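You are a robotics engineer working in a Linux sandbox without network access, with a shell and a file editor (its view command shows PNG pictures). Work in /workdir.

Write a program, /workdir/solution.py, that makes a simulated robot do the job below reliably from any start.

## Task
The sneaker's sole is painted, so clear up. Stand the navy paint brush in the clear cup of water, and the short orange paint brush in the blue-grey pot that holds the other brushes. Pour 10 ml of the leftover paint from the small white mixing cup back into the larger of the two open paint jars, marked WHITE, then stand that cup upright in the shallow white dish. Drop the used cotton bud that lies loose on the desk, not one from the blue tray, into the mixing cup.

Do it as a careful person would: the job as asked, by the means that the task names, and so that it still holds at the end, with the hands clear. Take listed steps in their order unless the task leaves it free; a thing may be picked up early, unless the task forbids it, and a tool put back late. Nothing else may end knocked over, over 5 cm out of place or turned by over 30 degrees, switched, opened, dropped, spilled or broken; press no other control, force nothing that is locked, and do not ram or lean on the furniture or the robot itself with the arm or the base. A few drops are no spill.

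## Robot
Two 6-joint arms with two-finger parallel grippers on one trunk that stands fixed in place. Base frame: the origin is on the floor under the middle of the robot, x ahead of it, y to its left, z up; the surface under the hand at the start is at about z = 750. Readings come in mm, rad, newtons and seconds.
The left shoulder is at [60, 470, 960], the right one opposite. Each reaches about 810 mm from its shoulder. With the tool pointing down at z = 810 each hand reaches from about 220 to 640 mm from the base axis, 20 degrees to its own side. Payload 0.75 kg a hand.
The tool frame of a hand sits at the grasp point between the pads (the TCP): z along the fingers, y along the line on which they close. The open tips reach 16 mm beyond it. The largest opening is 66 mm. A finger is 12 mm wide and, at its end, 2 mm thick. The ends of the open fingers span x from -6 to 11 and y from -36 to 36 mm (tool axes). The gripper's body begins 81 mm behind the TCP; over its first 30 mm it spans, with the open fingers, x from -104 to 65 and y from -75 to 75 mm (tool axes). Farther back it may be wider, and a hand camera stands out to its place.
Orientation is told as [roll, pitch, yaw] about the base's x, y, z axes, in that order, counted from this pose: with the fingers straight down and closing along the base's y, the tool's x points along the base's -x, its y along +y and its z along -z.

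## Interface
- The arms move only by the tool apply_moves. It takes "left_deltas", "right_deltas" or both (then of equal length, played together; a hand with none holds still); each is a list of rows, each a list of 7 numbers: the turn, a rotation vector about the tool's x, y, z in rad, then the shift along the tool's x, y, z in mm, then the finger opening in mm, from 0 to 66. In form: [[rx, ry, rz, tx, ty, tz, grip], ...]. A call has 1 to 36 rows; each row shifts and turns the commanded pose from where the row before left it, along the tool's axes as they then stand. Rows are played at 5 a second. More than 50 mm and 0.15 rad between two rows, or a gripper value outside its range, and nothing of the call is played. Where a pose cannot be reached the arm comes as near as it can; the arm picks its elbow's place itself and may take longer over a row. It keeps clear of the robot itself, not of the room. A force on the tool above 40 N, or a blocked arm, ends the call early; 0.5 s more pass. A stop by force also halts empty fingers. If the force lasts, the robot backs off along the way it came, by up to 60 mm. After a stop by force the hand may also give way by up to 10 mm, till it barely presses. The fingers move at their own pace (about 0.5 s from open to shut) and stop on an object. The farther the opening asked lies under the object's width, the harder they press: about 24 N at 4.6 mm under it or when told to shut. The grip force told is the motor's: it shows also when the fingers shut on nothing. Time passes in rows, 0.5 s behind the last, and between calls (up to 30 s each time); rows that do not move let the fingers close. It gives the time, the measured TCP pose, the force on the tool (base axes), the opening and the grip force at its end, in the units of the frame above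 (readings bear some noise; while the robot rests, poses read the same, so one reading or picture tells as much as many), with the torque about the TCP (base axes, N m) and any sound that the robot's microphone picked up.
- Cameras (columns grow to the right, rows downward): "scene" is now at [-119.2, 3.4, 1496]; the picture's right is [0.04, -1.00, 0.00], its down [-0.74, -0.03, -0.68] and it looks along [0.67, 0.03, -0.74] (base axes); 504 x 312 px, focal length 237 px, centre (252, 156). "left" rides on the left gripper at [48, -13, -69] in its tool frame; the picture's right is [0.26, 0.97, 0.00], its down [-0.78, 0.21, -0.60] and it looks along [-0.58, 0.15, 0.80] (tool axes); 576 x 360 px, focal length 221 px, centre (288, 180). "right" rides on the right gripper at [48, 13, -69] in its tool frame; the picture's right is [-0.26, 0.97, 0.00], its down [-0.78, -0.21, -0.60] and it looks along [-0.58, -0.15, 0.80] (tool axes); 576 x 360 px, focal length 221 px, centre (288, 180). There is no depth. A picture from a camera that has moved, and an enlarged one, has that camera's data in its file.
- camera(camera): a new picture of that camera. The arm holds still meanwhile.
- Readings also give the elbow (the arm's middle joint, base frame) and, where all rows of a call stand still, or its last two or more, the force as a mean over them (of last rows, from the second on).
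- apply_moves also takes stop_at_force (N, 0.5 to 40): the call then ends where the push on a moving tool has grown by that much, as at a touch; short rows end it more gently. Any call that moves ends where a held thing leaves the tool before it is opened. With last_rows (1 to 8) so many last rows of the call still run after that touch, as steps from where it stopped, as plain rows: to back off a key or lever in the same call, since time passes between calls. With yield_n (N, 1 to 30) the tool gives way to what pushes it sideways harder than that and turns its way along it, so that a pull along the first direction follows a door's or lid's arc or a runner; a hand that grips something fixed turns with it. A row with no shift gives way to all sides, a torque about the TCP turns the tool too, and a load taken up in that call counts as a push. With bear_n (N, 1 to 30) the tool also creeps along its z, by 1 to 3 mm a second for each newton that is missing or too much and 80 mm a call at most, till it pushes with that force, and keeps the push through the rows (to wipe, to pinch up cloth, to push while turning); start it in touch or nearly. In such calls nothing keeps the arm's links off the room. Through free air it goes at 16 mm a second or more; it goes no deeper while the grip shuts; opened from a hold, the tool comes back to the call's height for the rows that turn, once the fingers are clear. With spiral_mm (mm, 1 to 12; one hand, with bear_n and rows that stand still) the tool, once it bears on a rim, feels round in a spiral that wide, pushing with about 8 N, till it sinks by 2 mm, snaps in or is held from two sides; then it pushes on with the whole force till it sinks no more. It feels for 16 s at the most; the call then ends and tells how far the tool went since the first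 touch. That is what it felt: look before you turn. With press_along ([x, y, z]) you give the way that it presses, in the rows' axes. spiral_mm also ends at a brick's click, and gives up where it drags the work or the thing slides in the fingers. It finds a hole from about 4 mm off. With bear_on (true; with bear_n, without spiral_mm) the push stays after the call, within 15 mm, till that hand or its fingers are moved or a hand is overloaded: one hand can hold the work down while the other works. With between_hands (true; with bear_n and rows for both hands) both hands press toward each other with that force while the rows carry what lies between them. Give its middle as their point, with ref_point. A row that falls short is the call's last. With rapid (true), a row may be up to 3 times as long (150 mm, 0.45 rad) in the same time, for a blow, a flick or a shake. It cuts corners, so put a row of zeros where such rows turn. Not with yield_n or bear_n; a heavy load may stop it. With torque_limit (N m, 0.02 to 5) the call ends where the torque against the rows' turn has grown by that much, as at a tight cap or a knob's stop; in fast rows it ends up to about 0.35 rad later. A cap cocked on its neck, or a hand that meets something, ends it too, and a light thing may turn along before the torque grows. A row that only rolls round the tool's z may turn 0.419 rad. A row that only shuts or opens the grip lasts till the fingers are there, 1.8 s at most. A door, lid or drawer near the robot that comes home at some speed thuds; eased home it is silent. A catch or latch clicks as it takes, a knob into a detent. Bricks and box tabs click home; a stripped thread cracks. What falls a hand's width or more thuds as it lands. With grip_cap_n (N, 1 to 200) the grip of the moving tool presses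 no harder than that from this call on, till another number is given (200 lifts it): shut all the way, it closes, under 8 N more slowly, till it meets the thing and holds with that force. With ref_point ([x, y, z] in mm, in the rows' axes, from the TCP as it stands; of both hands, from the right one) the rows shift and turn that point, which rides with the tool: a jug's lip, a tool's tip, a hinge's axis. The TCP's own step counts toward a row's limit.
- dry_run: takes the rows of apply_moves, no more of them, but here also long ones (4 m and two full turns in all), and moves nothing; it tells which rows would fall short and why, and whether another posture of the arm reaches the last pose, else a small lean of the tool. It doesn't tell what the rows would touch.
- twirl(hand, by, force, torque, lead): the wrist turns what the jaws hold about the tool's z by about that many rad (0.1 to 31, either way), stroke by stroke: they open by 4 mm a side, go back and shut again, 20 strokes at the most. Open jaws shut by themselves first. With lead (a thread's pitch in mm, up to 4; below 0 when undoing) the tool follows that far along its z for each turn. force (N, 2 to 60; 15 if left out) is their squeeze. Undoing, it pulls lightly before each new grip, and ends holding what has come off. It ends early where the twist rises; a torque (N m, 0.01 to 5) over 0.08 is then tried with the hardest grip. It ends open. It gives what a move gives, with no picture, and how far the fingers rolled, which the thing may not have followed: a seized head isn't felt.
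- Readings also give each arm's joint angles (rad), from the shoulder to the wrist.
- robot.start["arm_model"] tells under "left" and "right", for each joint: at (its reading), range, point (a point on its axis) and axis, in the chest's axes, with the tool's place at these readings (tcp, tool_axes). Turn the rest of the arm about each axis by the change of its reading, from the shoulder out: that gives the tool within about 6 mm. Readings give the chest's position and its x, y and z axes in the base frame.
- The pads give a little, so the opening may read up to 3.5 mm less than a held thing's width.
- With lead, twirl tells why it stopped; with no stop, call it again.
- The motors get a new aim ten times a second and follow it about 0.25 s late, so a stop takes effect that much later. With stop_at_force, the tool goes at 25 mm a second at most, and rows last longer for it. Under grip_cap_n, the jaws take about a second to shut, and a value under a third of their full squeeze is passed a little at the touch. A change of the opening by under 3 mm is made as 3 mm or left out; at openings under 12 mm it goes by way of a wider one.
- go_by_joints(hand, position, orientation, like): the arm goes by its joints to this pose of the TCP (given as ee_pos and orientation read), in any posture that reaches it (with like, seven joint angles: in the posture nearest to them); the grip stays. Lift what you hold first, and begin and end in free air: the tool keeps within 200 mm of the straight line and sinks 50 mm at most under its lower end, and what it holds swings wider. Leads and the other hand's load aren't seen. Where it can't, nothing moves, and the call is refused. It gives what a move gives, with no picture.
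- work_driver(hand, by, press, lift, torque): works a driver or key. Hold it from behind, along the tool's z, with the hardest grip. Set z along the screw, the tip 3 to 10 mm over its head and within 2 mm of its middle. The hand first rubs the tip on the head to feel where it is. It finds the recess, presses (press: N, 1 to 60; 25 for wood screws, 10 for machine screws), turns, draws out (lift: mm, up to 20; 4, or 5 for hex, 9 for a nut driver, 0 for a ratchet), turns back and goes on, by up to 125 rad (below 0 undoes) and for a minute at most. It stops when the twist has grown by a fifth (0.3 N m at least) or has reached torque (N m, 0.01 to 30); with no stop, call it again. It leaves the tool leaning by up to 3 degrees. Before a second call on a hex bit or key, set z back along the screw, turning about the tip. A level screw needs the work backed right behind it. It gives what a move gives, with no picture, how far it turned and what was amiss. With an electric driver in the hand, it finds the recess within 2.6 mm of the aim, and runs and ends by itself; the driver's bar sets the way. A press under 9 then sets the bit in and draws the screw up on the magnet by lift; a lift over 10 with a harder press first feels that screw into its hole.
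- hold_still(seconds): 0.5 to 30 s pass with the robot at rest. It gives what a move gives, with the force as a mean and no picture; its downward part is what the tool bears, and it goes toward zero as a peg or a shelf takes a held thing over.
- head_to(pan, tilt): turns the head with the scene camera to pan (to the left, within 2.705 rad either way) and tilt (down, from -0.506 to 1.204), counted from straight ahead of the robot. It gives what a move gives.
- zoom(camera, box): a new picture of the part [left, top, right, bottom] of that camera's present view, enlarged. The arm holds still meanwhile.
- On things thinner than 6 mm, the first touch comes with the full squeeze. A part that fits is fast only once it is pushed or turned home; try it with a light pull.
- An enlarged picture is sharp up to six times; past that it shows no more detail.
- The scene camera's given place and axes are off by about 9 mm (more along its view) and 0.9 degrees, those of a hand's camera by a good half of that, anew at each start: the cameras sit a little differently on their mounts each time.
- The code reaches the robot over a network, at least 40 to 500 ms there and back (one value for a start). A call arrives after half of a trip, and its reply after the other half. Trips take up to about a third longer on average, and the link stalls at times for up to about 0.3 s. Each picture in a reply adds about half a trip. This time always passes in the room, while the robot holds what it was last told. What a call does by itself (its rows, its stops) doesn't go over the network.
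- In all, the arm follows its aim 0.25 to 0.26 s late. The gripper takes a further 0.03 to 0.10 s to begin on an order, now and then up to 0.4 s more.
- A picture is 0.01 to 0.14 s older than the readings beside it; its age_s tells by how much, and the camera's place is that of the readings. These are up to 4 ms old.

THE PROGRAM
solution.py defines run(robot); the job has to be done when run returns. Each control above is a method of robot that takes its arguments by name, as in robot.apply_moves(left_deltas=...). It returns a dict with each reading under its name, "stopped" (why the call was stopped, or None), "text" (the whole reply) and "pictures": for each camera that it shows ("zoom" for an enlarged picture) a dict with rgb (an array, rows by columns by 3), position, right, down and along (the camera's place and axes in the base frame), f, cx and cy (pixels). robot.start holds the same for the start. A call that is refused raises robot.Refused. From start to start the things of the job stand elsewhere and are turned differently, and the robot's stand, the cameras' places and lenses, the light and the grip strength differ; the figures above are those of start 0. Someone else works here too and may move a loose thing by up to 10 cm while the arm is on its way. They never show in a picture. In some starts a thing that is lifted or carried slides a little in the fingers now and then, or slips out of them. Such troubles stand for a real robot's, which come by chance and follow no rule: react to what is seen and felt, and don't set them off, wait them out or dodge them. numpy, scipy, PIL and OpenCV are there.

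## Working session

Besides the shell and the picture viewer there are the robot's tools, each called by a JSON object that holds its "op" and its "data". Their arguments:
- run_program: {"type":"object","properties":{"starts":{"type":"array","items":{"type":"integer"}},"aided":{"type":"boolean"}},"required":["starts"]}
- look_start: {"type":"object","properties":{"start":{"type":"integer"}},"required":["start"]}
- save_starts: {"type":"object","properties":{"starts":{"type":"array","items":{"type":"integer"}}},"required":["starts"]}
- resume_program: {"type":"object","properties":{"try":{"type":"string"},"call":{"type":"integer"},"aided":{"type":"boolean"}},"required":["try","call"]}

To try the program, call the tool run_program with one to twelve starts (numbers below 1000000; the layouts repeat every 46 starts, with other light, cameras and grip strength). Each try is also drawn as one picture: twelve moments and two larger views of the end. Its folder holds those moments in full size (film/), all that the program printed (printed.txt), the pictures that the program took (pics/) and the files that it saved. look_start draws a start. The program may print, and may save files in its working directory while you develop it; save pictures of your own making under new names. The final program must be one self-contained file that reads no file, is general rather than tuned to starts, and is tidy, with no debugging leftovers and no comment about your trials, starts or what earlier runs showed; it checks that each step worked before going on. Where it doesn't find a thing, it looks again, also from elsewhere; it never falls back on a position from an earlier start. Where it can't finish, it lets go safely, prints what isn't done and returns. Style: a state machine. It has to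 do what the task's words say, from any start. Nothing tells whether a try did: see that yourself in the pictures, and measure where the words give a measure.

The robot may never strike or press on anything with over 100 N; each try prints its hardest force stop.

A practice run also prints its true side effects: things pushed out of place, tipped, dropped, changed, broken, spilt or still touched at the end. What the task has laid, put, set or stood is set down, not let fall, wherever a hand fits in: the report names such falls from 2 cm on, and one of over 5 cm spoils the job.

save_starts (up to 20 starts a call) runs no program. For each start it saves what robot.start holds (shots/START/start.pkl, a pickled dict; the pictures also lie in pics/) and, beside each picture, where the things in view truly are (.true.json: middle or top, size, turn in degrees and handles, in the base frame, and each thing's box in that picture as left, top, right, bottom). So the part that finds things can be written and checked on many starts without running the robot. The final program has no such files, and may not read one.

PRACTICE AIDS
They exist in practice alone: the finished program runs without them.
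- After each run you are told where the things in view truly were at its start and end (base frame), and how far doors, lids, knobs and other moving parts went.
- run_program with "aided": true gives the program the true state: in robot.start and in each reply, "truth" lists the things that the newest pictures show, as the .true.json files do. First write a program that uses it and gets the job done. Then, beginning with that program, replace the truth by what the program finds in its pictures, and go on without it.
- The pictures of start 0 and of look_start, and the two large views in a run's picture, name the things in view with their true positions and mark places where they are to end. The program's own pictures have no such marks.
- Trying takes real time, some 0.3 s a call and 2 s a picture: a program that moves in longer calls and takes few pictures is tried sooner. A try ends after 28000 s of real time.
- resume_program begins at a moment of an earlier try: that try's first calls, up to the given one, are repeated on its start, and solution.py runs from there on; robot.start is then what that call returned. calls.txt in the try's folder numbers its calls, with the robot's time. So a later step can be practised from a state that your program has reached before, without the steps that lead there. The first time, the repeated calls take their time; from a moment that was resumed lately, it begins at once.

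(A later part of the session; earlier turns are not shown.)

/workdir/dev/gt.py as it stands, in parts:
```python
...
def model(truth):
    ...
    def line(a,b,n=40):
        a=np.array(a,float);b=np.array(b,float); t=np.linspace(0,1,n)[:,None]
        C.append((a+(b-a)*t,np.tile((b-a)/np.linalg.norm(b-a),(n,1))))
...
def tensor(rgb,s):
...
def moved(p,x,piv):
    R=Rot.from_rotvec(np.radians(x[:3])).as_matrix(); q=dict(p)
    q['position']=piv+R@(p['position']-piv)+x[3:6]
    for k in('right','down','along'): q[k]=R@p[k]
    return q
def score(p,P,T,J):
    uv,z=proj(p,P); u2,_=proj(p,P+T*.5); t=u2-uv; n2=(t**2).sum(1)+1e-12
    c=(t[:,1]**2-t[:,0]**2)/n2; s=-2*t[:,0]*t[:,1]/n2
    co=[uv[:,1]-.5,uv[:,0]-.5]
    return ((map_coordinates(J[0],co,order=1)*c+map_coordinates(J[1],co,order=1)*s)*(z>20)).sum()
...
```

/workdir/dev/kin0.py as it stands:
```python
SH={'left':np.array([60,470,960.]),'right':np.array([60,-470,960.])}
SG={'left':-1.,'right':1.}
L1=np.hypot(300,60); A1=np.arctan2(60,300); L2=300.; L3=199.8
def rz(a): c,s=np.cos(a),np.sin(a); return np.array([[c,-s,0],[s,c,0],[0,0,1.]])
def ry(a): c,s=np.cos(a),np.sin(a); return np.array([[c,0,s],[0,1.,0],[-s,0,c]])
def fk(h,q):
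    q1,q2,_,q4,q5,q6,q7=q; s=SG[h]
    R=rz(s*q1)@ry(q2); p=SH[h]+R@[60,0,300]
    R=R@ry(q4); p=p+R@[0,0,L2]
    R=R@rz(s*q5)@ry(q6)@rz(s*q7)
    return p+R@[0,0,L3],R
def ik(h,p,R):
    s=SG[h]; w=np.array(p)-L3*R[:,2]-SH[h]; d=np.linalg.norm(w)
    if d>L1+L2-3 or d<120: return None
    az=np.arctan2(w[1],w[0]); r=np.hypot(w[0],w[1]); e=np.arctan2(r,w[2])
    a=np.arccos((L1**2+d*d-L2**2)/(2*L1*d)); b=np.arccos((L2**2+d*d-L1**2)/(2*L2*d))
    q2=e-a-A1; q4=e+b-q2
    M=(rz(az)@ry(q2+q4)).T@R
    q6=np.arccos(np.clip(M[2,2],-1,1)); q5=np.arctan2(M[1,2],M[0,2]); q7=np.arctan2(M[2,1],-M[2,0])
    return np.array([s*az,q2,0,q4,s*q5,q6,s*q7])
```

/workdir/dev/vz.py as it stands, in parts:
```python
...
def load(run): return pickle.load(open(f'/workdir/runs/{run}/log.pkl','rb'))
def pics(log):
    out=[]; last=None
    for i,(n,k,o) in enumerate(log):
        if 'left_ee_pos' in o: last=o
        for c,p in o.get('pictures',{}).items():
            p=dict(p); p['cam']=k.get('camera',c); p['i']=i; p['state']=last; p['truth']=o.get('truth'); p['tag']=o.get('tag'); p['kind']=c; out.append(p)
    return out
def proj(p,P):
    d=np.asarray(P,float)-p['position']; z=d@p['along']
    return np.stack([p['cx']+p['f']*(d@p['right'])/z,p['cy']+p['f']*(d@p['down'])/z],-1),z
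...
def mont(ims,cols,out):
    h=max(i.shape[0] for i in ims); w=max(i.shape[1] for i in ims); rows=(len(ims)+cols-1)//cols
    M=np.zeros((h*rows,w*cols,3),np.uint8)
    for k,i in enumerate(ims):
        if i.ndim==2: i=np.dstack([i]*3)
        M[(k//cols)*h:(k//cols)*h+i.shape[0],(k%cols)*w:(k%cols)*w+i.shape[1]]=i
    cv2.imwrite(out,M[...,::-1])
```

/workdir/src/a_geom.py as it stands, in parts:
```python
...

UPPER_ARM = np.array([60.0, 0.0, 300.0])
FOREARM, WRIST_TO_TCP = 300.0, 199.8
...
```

View /workdir/tmp/a.png

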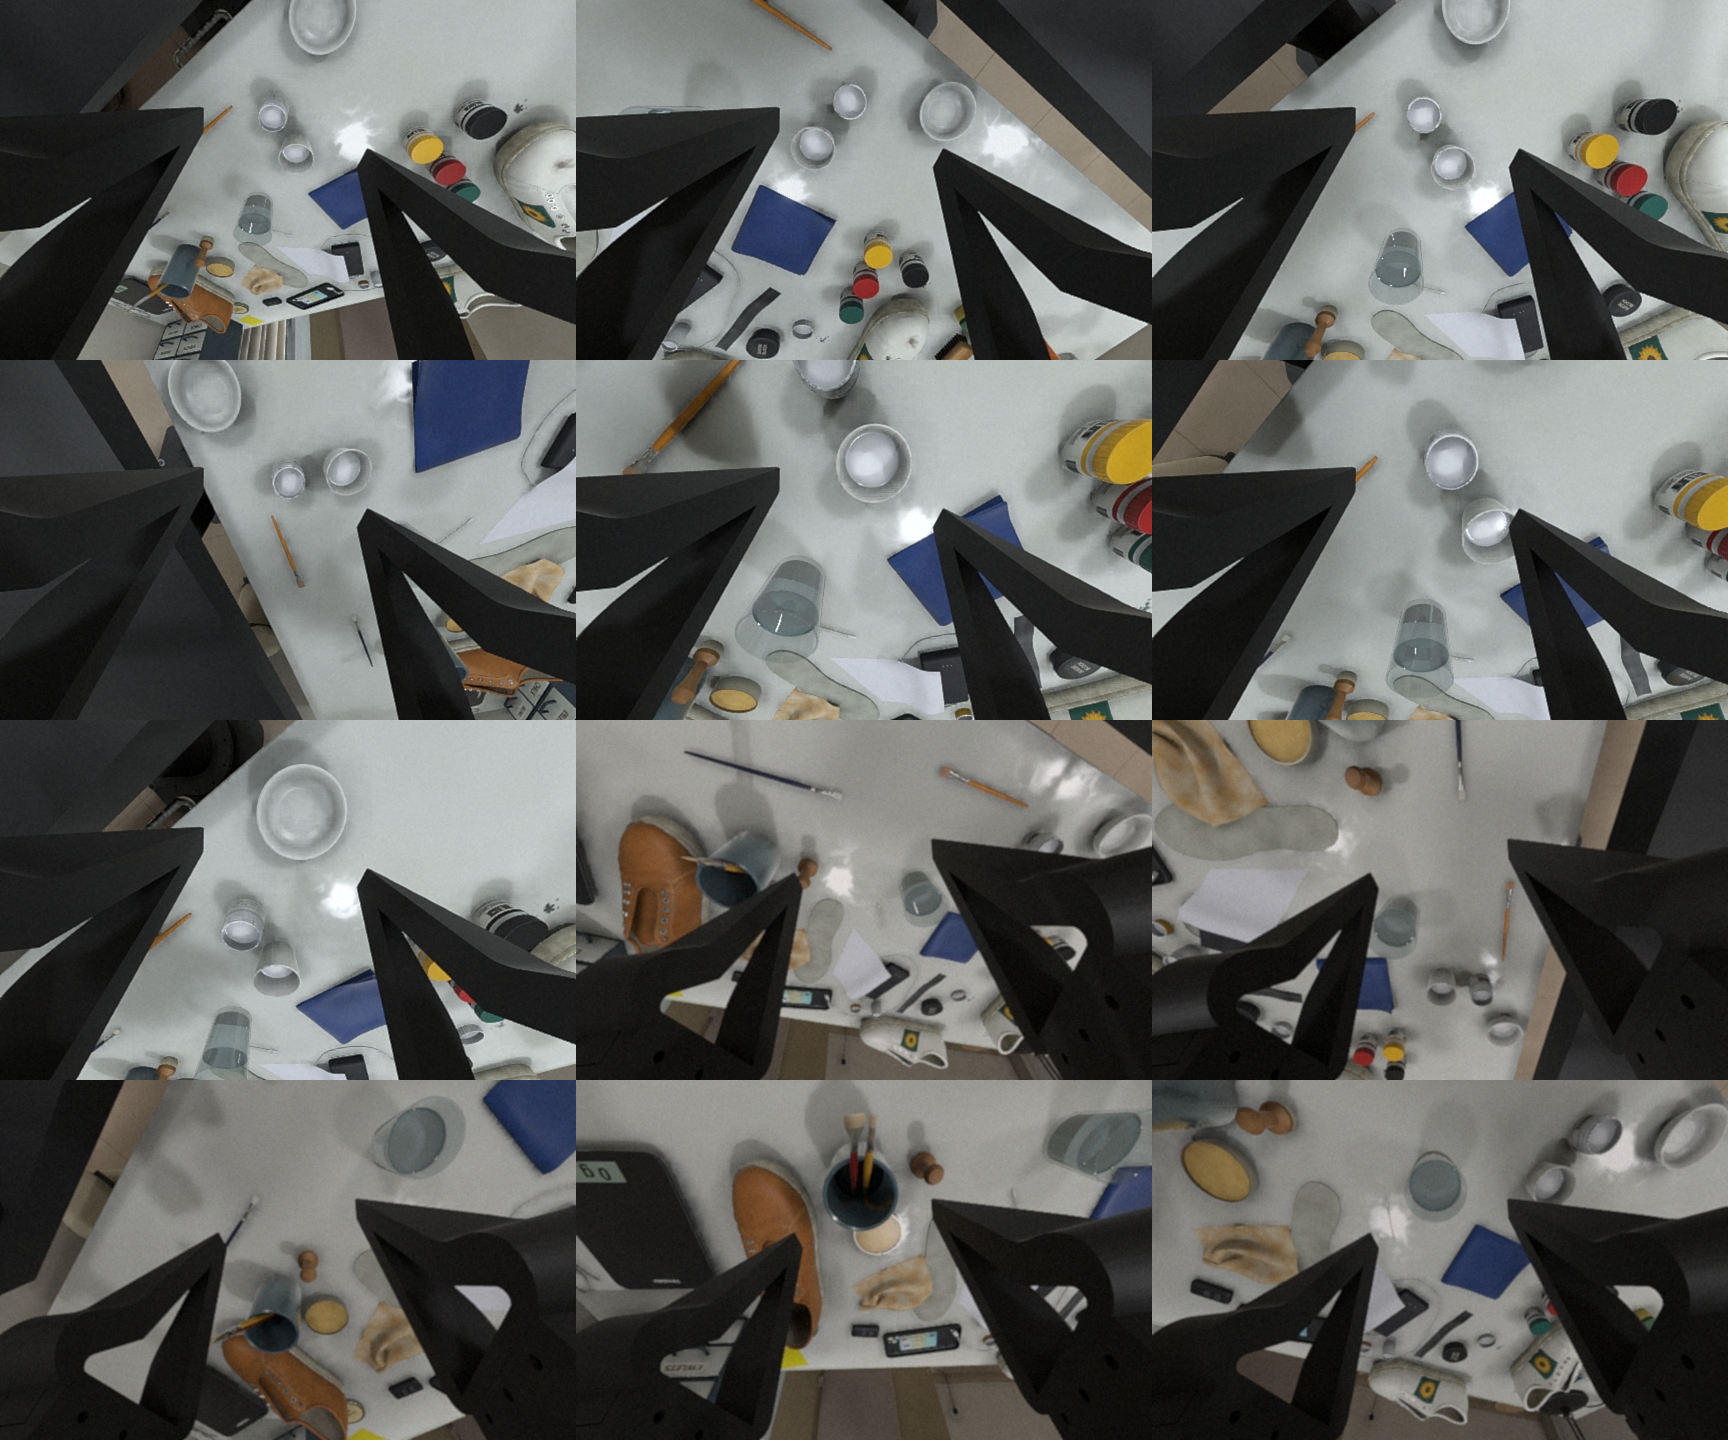

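View /workdir/tmp/b.png

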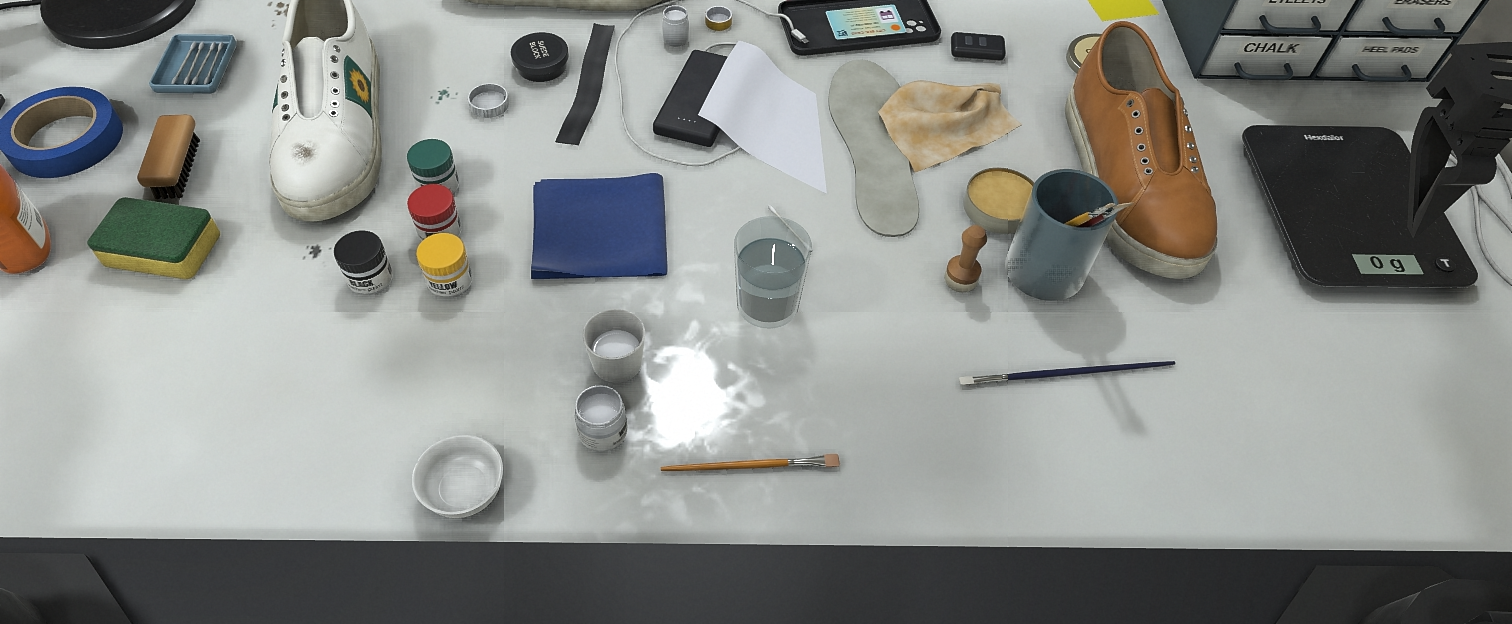

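```bash
cd /workdir; sed -i 's/UPPER_ARM = np.array(\[60.0, 0.0, 300.0\])/UPPER_ARM = np.array([59.6, 0.0, 300.0])/' src/a_geom.py
cat > dev/off.py <<'E'
# offline helpers
import sys,pickle,glob; sys.path.insert(0,'/workdir/dev')
import vz
from vz import load,pics,mont
import numpy as np, cv2
np.set_printoptions(precision=2,suppress=True,linewidth=200)
def truth(L,first=True):
    T={}
    for n,k,o in L:
        for t in o.get('truth') or []:
            if not first or t['name'] not in T: T[t['name']]=t
    return T
def mosaic(P):
    T=[p for p in P if p['tag']=='tile'][:6]
    m=dict(T[0]); m['rgb']=np.vstack([np.hstack([p['rgb'] for p in T[j*3:j*3+3]]) for j in range(2)]); return m
E
cat > tmp/v5.py <<'E'
from off import *
import gt
from gt import *
rows=[]
for s in range(6):
    L=load(f'006_start{s}'); P=pics(L); T=truth(L); m=mosaic(P)
    print([ (round(p['cx'],1),round(p['cy'],1)) for p in P if p['tag']=='tile'])
    C=model(list(T.values())); PP=np.vstack([c[0] for c in C]); TT=np.vstack([c[1] for c in C])
    J=tensor(m['rgb'],[2.5,1]); piv=np.array([400,0,770.])
    best=max(((score(moved(m,np.array([0,0,r,x,y,z]),piv),PP,TT,J[0]),r,x,y,z) for r in(-1,0,1) for x in range(-30,31,3) for y in range(-30,31,3) for z in(-10,0,10)))
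    x=np.array([0,0,*best[1:]],float)
    for j in J: x=minimize(lambda x:-score(moved(m,x,piv),PP,TT,j)+.1*(x[:2]**2).sum(),x,method='Powell').x
    print(s,x); q=moved(m,x,piv)
    pickle.dump(q,open(f'tmp/head{s}.pkl','wb'))
    if s<4:
      for n,z in(('mixing cup',795),('white paint jar',792),('white paint dish',779),('rinsing cup',835),('brush pot',850)):
        c=T[n]['centre']; g=np.arange(-55,55,1/3)+1/6; X,Y=np.meshgrid(c[0]-g,c[1]-g,indexing='ij')
        uv,_=proj(q,np.stack([X,Y,0*X+z],-1)); im=cv2.remap(q['rgb'],(uv[...,0]-.5).astype(np.float32),(uv[...,1]-.5).astype(np.float32),cv2.INTER_CUBIC)
        for k in range(-50,51,10): cv2.line(im,(165+3*k,0),(165+3*k,6),(255,0,0))
        rows.append(im)
mont(rows,5,'tmp/a.png')
E
PYTHONPATH=dev python tmp/v5.py
```

```text
Traceback (most recent call last):
  File "/workdir/tmp/v5.py", line 1, in <module>
    from off import *
  File "/workdir/dev/off.py", line 3, in <module>
    import vz
  File "/workdir/dev/vz.py", line 1, in <module>
    import numpy as np, cv2, pickle
ModuleNotFoundError: No module named 'cv2'
```

View /workdir/tmp/a.png

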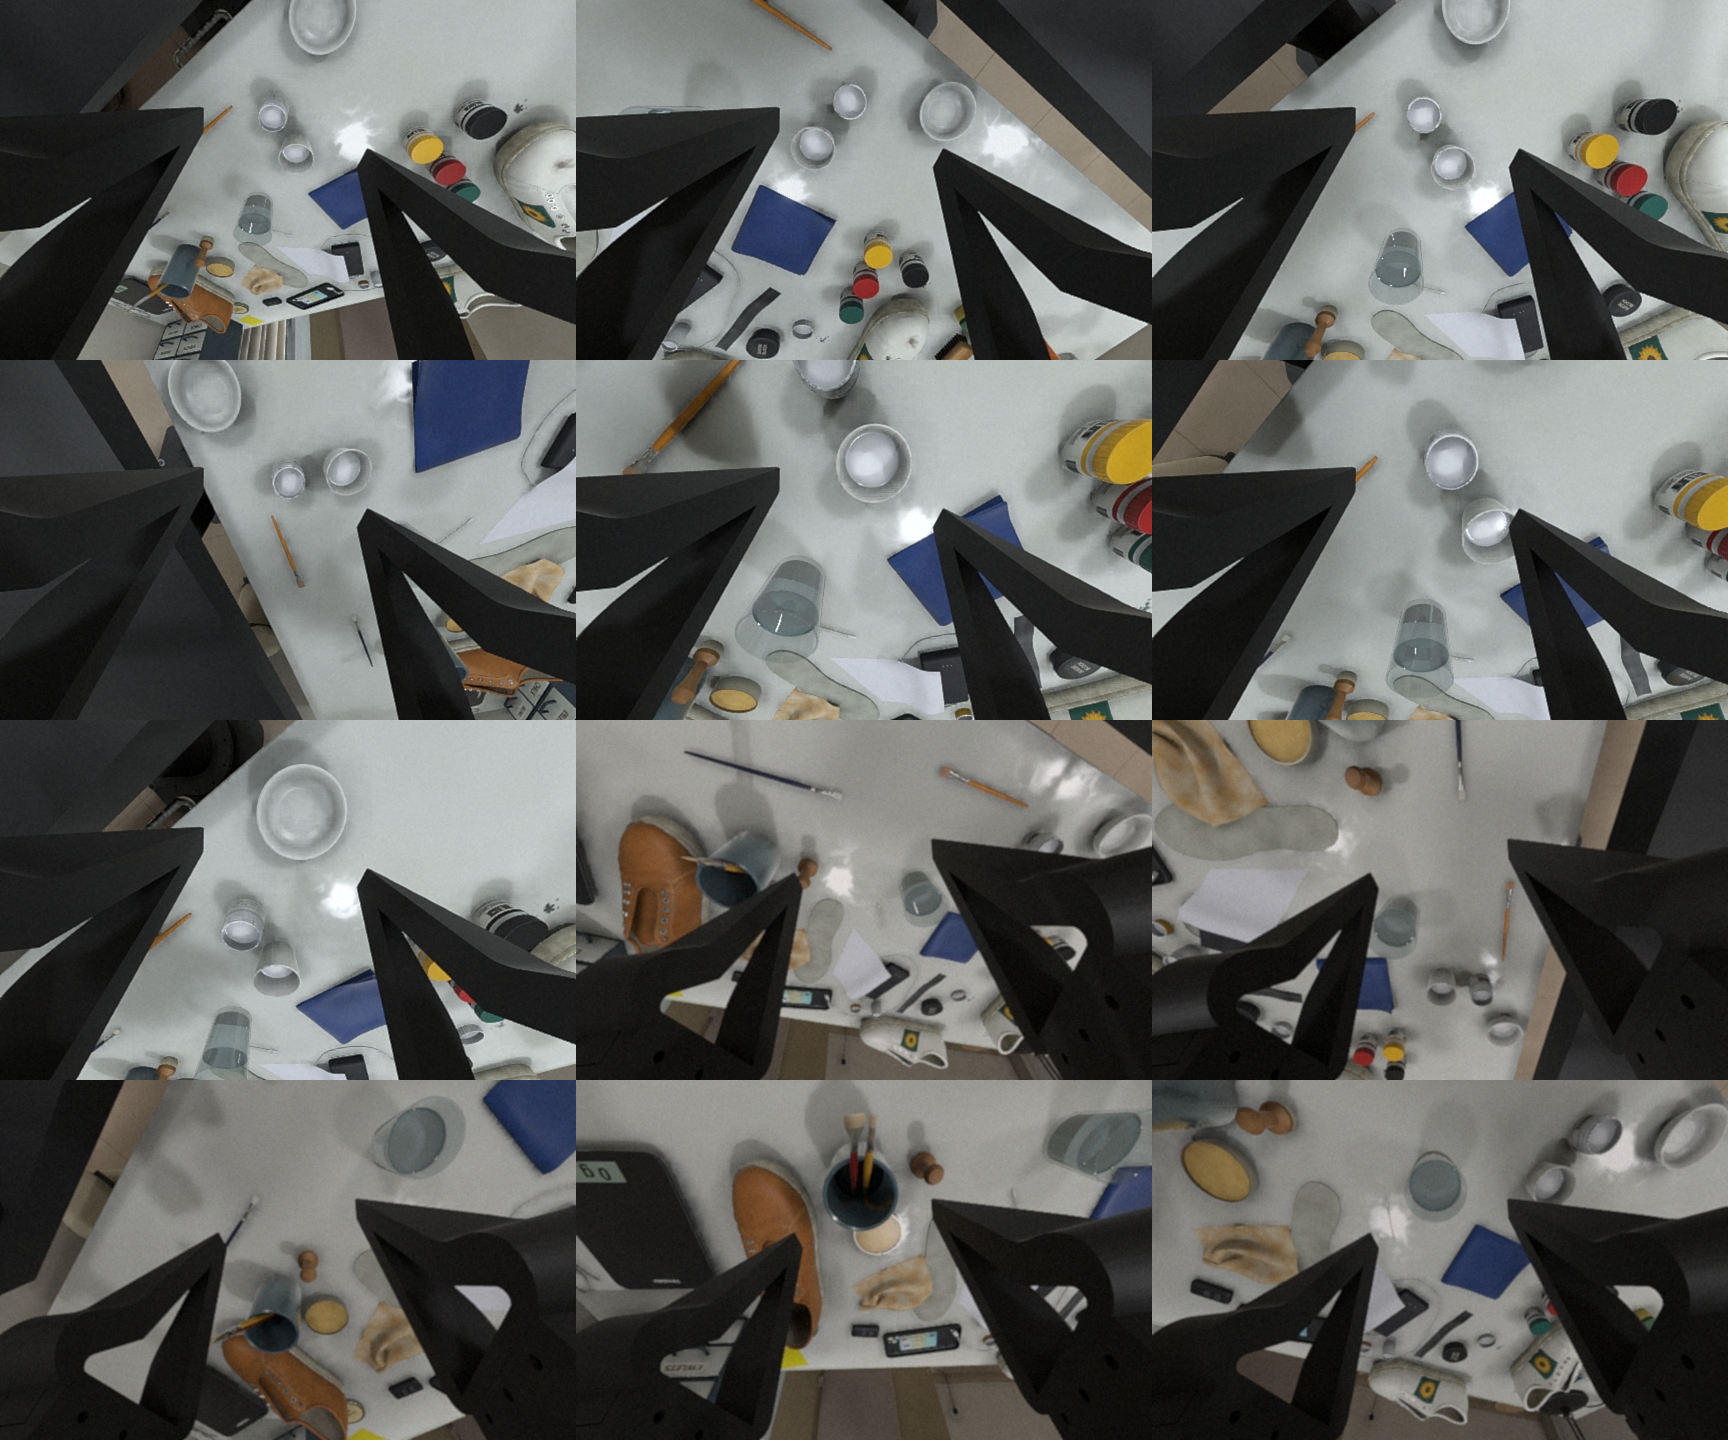

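```bash
cd /workdir; echo $PYTHONPATH; cat > py <<'E'
#!/bin/bash
cd /workdir; PYTHONPATH=$PYTHONPATH:/workdir/dev exec python "$@"
E
chmod +x py; ./py tmp/v5.py
```

```text
[(720.0, 354.4), (216.0, 354.4), (-288.0, 354.4), (720.0, 42.4), (216.0, 42.4), (-288.0, 42.4)]
0 [ 0.41 -0.84 -0.51 -3.47  8.28 14.73]
[(720.4, 356.0), (216.4, 356.0), (-287.6, 356.0), (720.4, 44.0), (216.4, 44.0), (-287.6, 44.0)]
1 [-0.84  0.39  0.04 -1.82 -9.61  3.65]
[(724.4, 349.2), (220.4, 349.2), (-283.6, 349.2), (724.4, 37.2), (220.4, 37.2), (-283.6, 37.2)]
2 [ 0.58 -0.33 -0.   10.94  3.57 -8.34]
[(718.5, 355.0), (214.5, 355.0), (-289.5, 355.0), (718.5, 43.0), (214.5, 43.0), (-289.5, 43.0)]
3 [ 0.23  0.02 -0.01 -2.83  3.11 -0.64]
[(721.0, 355.5), (217.0, 355.5), (-287.0, 355.5), (721.0, 43.5), (217.0, 43.5), (-287.0, 43.5)]
4 [ 0.65  1.    0.76 -6.02 12.4  -1.25]
[(718.5, 355.5), (214.5, 355.5), (-289.5, 355.5), (718.5, 43.5), (214.5, 43.5), (-289.5, 43.5)]
5 [-0.19  0.37  0.59 -5.25 -2.71  0.01]
```

View /workdir/tmp/a.png

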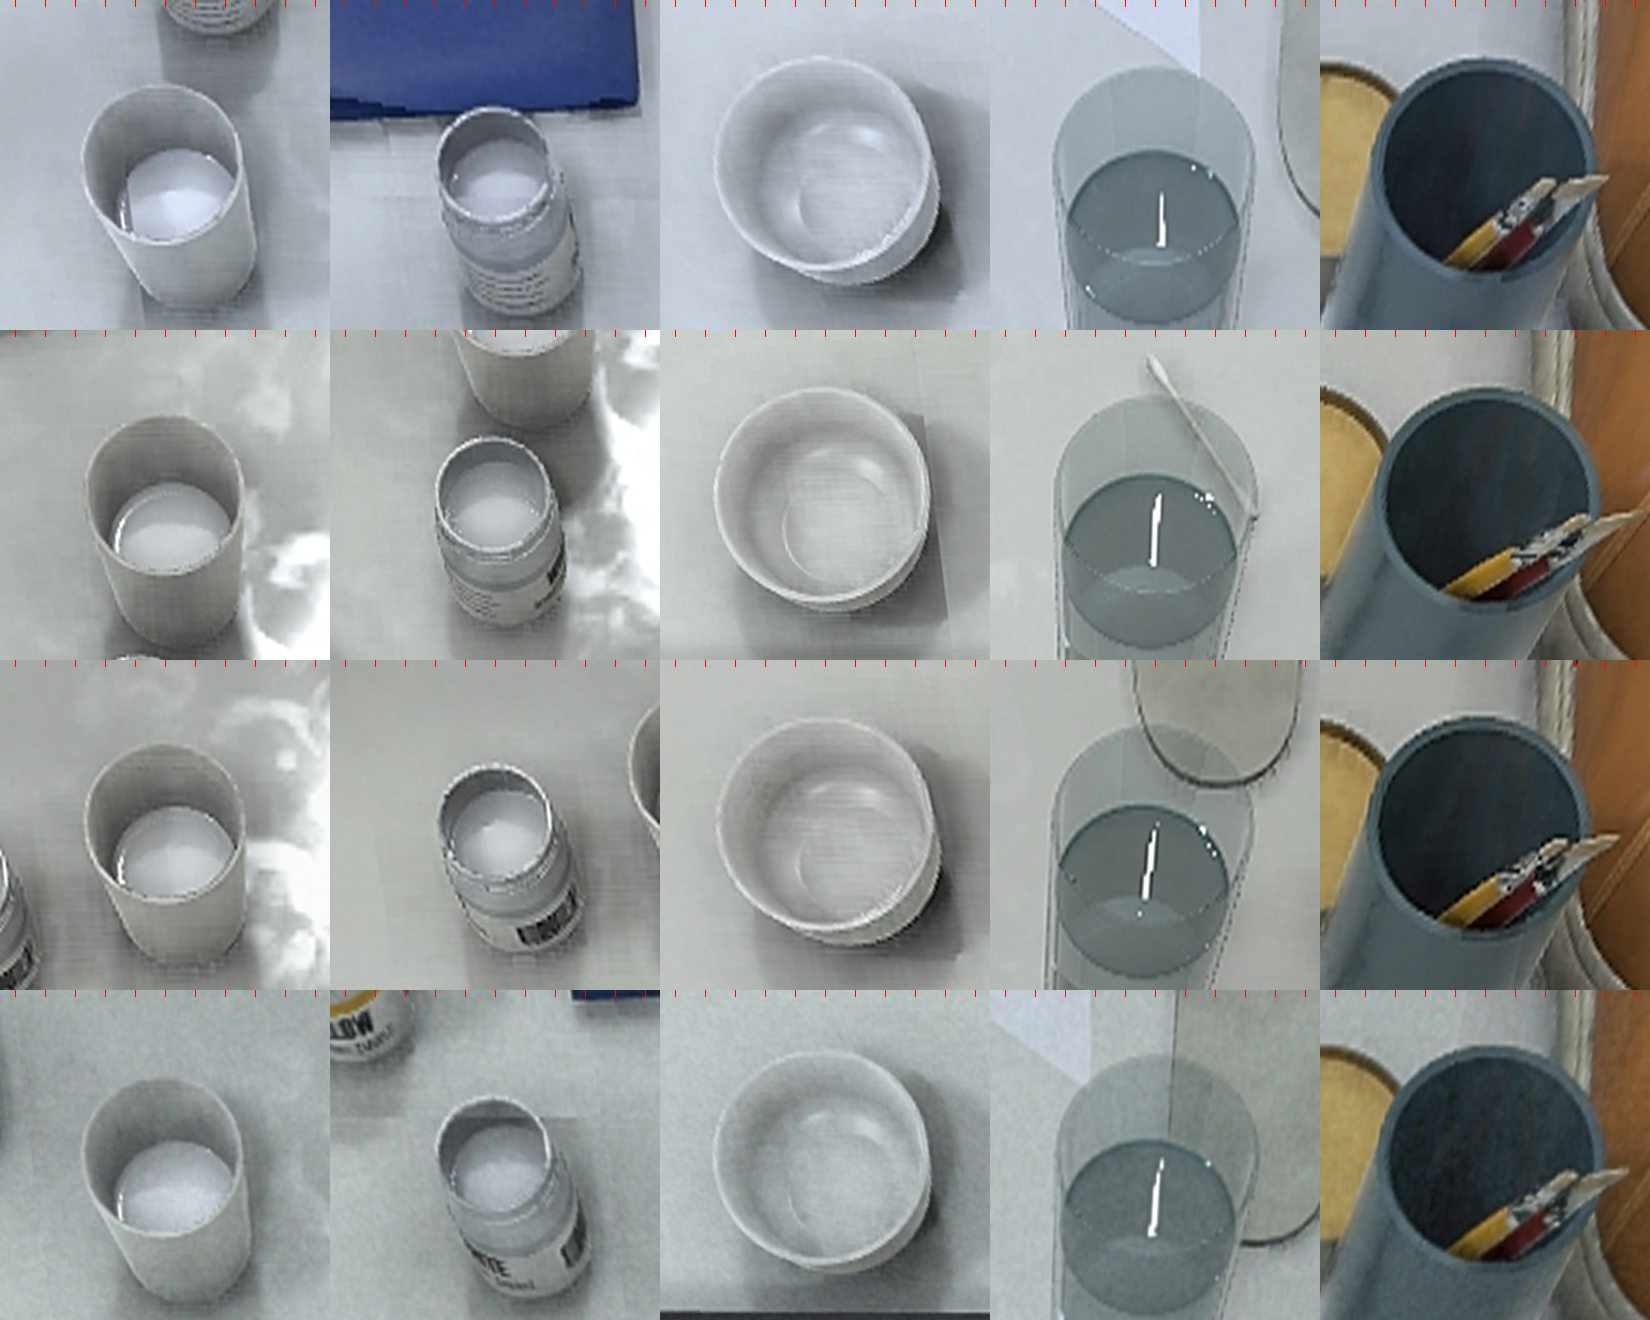

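```bash
cd /workdir; cat > tmp/v6.py <<'E'
from off import *
from vz import proj
rows=[]
for s in range(6):
    L=load(f'006_start{s}'); T=truth(L); q=pickle.load(open(f'tmp/head{s}.pkl','rb'))
    for n in('navy paint brush','short orange paint brush','cotton bud'):
        if n not in T: continue
        t=T[n]; a=np.radians(t['yaw']); d=np.array([np.cos(a),np.sin(a),0]); e=np.array([-d[1],d[0],0])
        w=110 if n[0]=='n' else 85 if n[0]=='s' else 45
        A,B=np.meshgrid(np.arange(-w,w,1/3.5)+1/7,np.arange(-14,14,1/3.5)+1/7)
        uv,_=proj(q,np.array(t['centre'])+A[...,None]*d+B[...,None]*e); im=cv2.remap(q['rgb'],(uv[...,0]-.5).astype(np.float32),(uv[...,1]-.5).astype(np.float32),cv2.INTER_CUBIC)
        for k in range(-100,101,10): cv2.line(im,(int(3.5*(w+k)),0),(int(3.5*(w+k)),12 if k%50==0 else 5),(255,0,0))
        r=im if n[0]=='n' else np.hstack([r,im])
    rows.append(r)
# fingers
for h in('left','right'):
    M=np.max([p['rgb'] for p in pics(L) if p['cam']==h][1:],0); rows.append(M) if 0 else None
    F=M if h=='left' else np.hstack([F,M])
W=rows[0].shape[1]; img=np.vstack(rows+[np.pad(F,((0,0),(0,W-F.shape[1]),(0,0)))]); cv2.imwrite('tmp/a.png',img[...,::-1])
E
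./py tmp/v6.py
```

```text
(no output)
```

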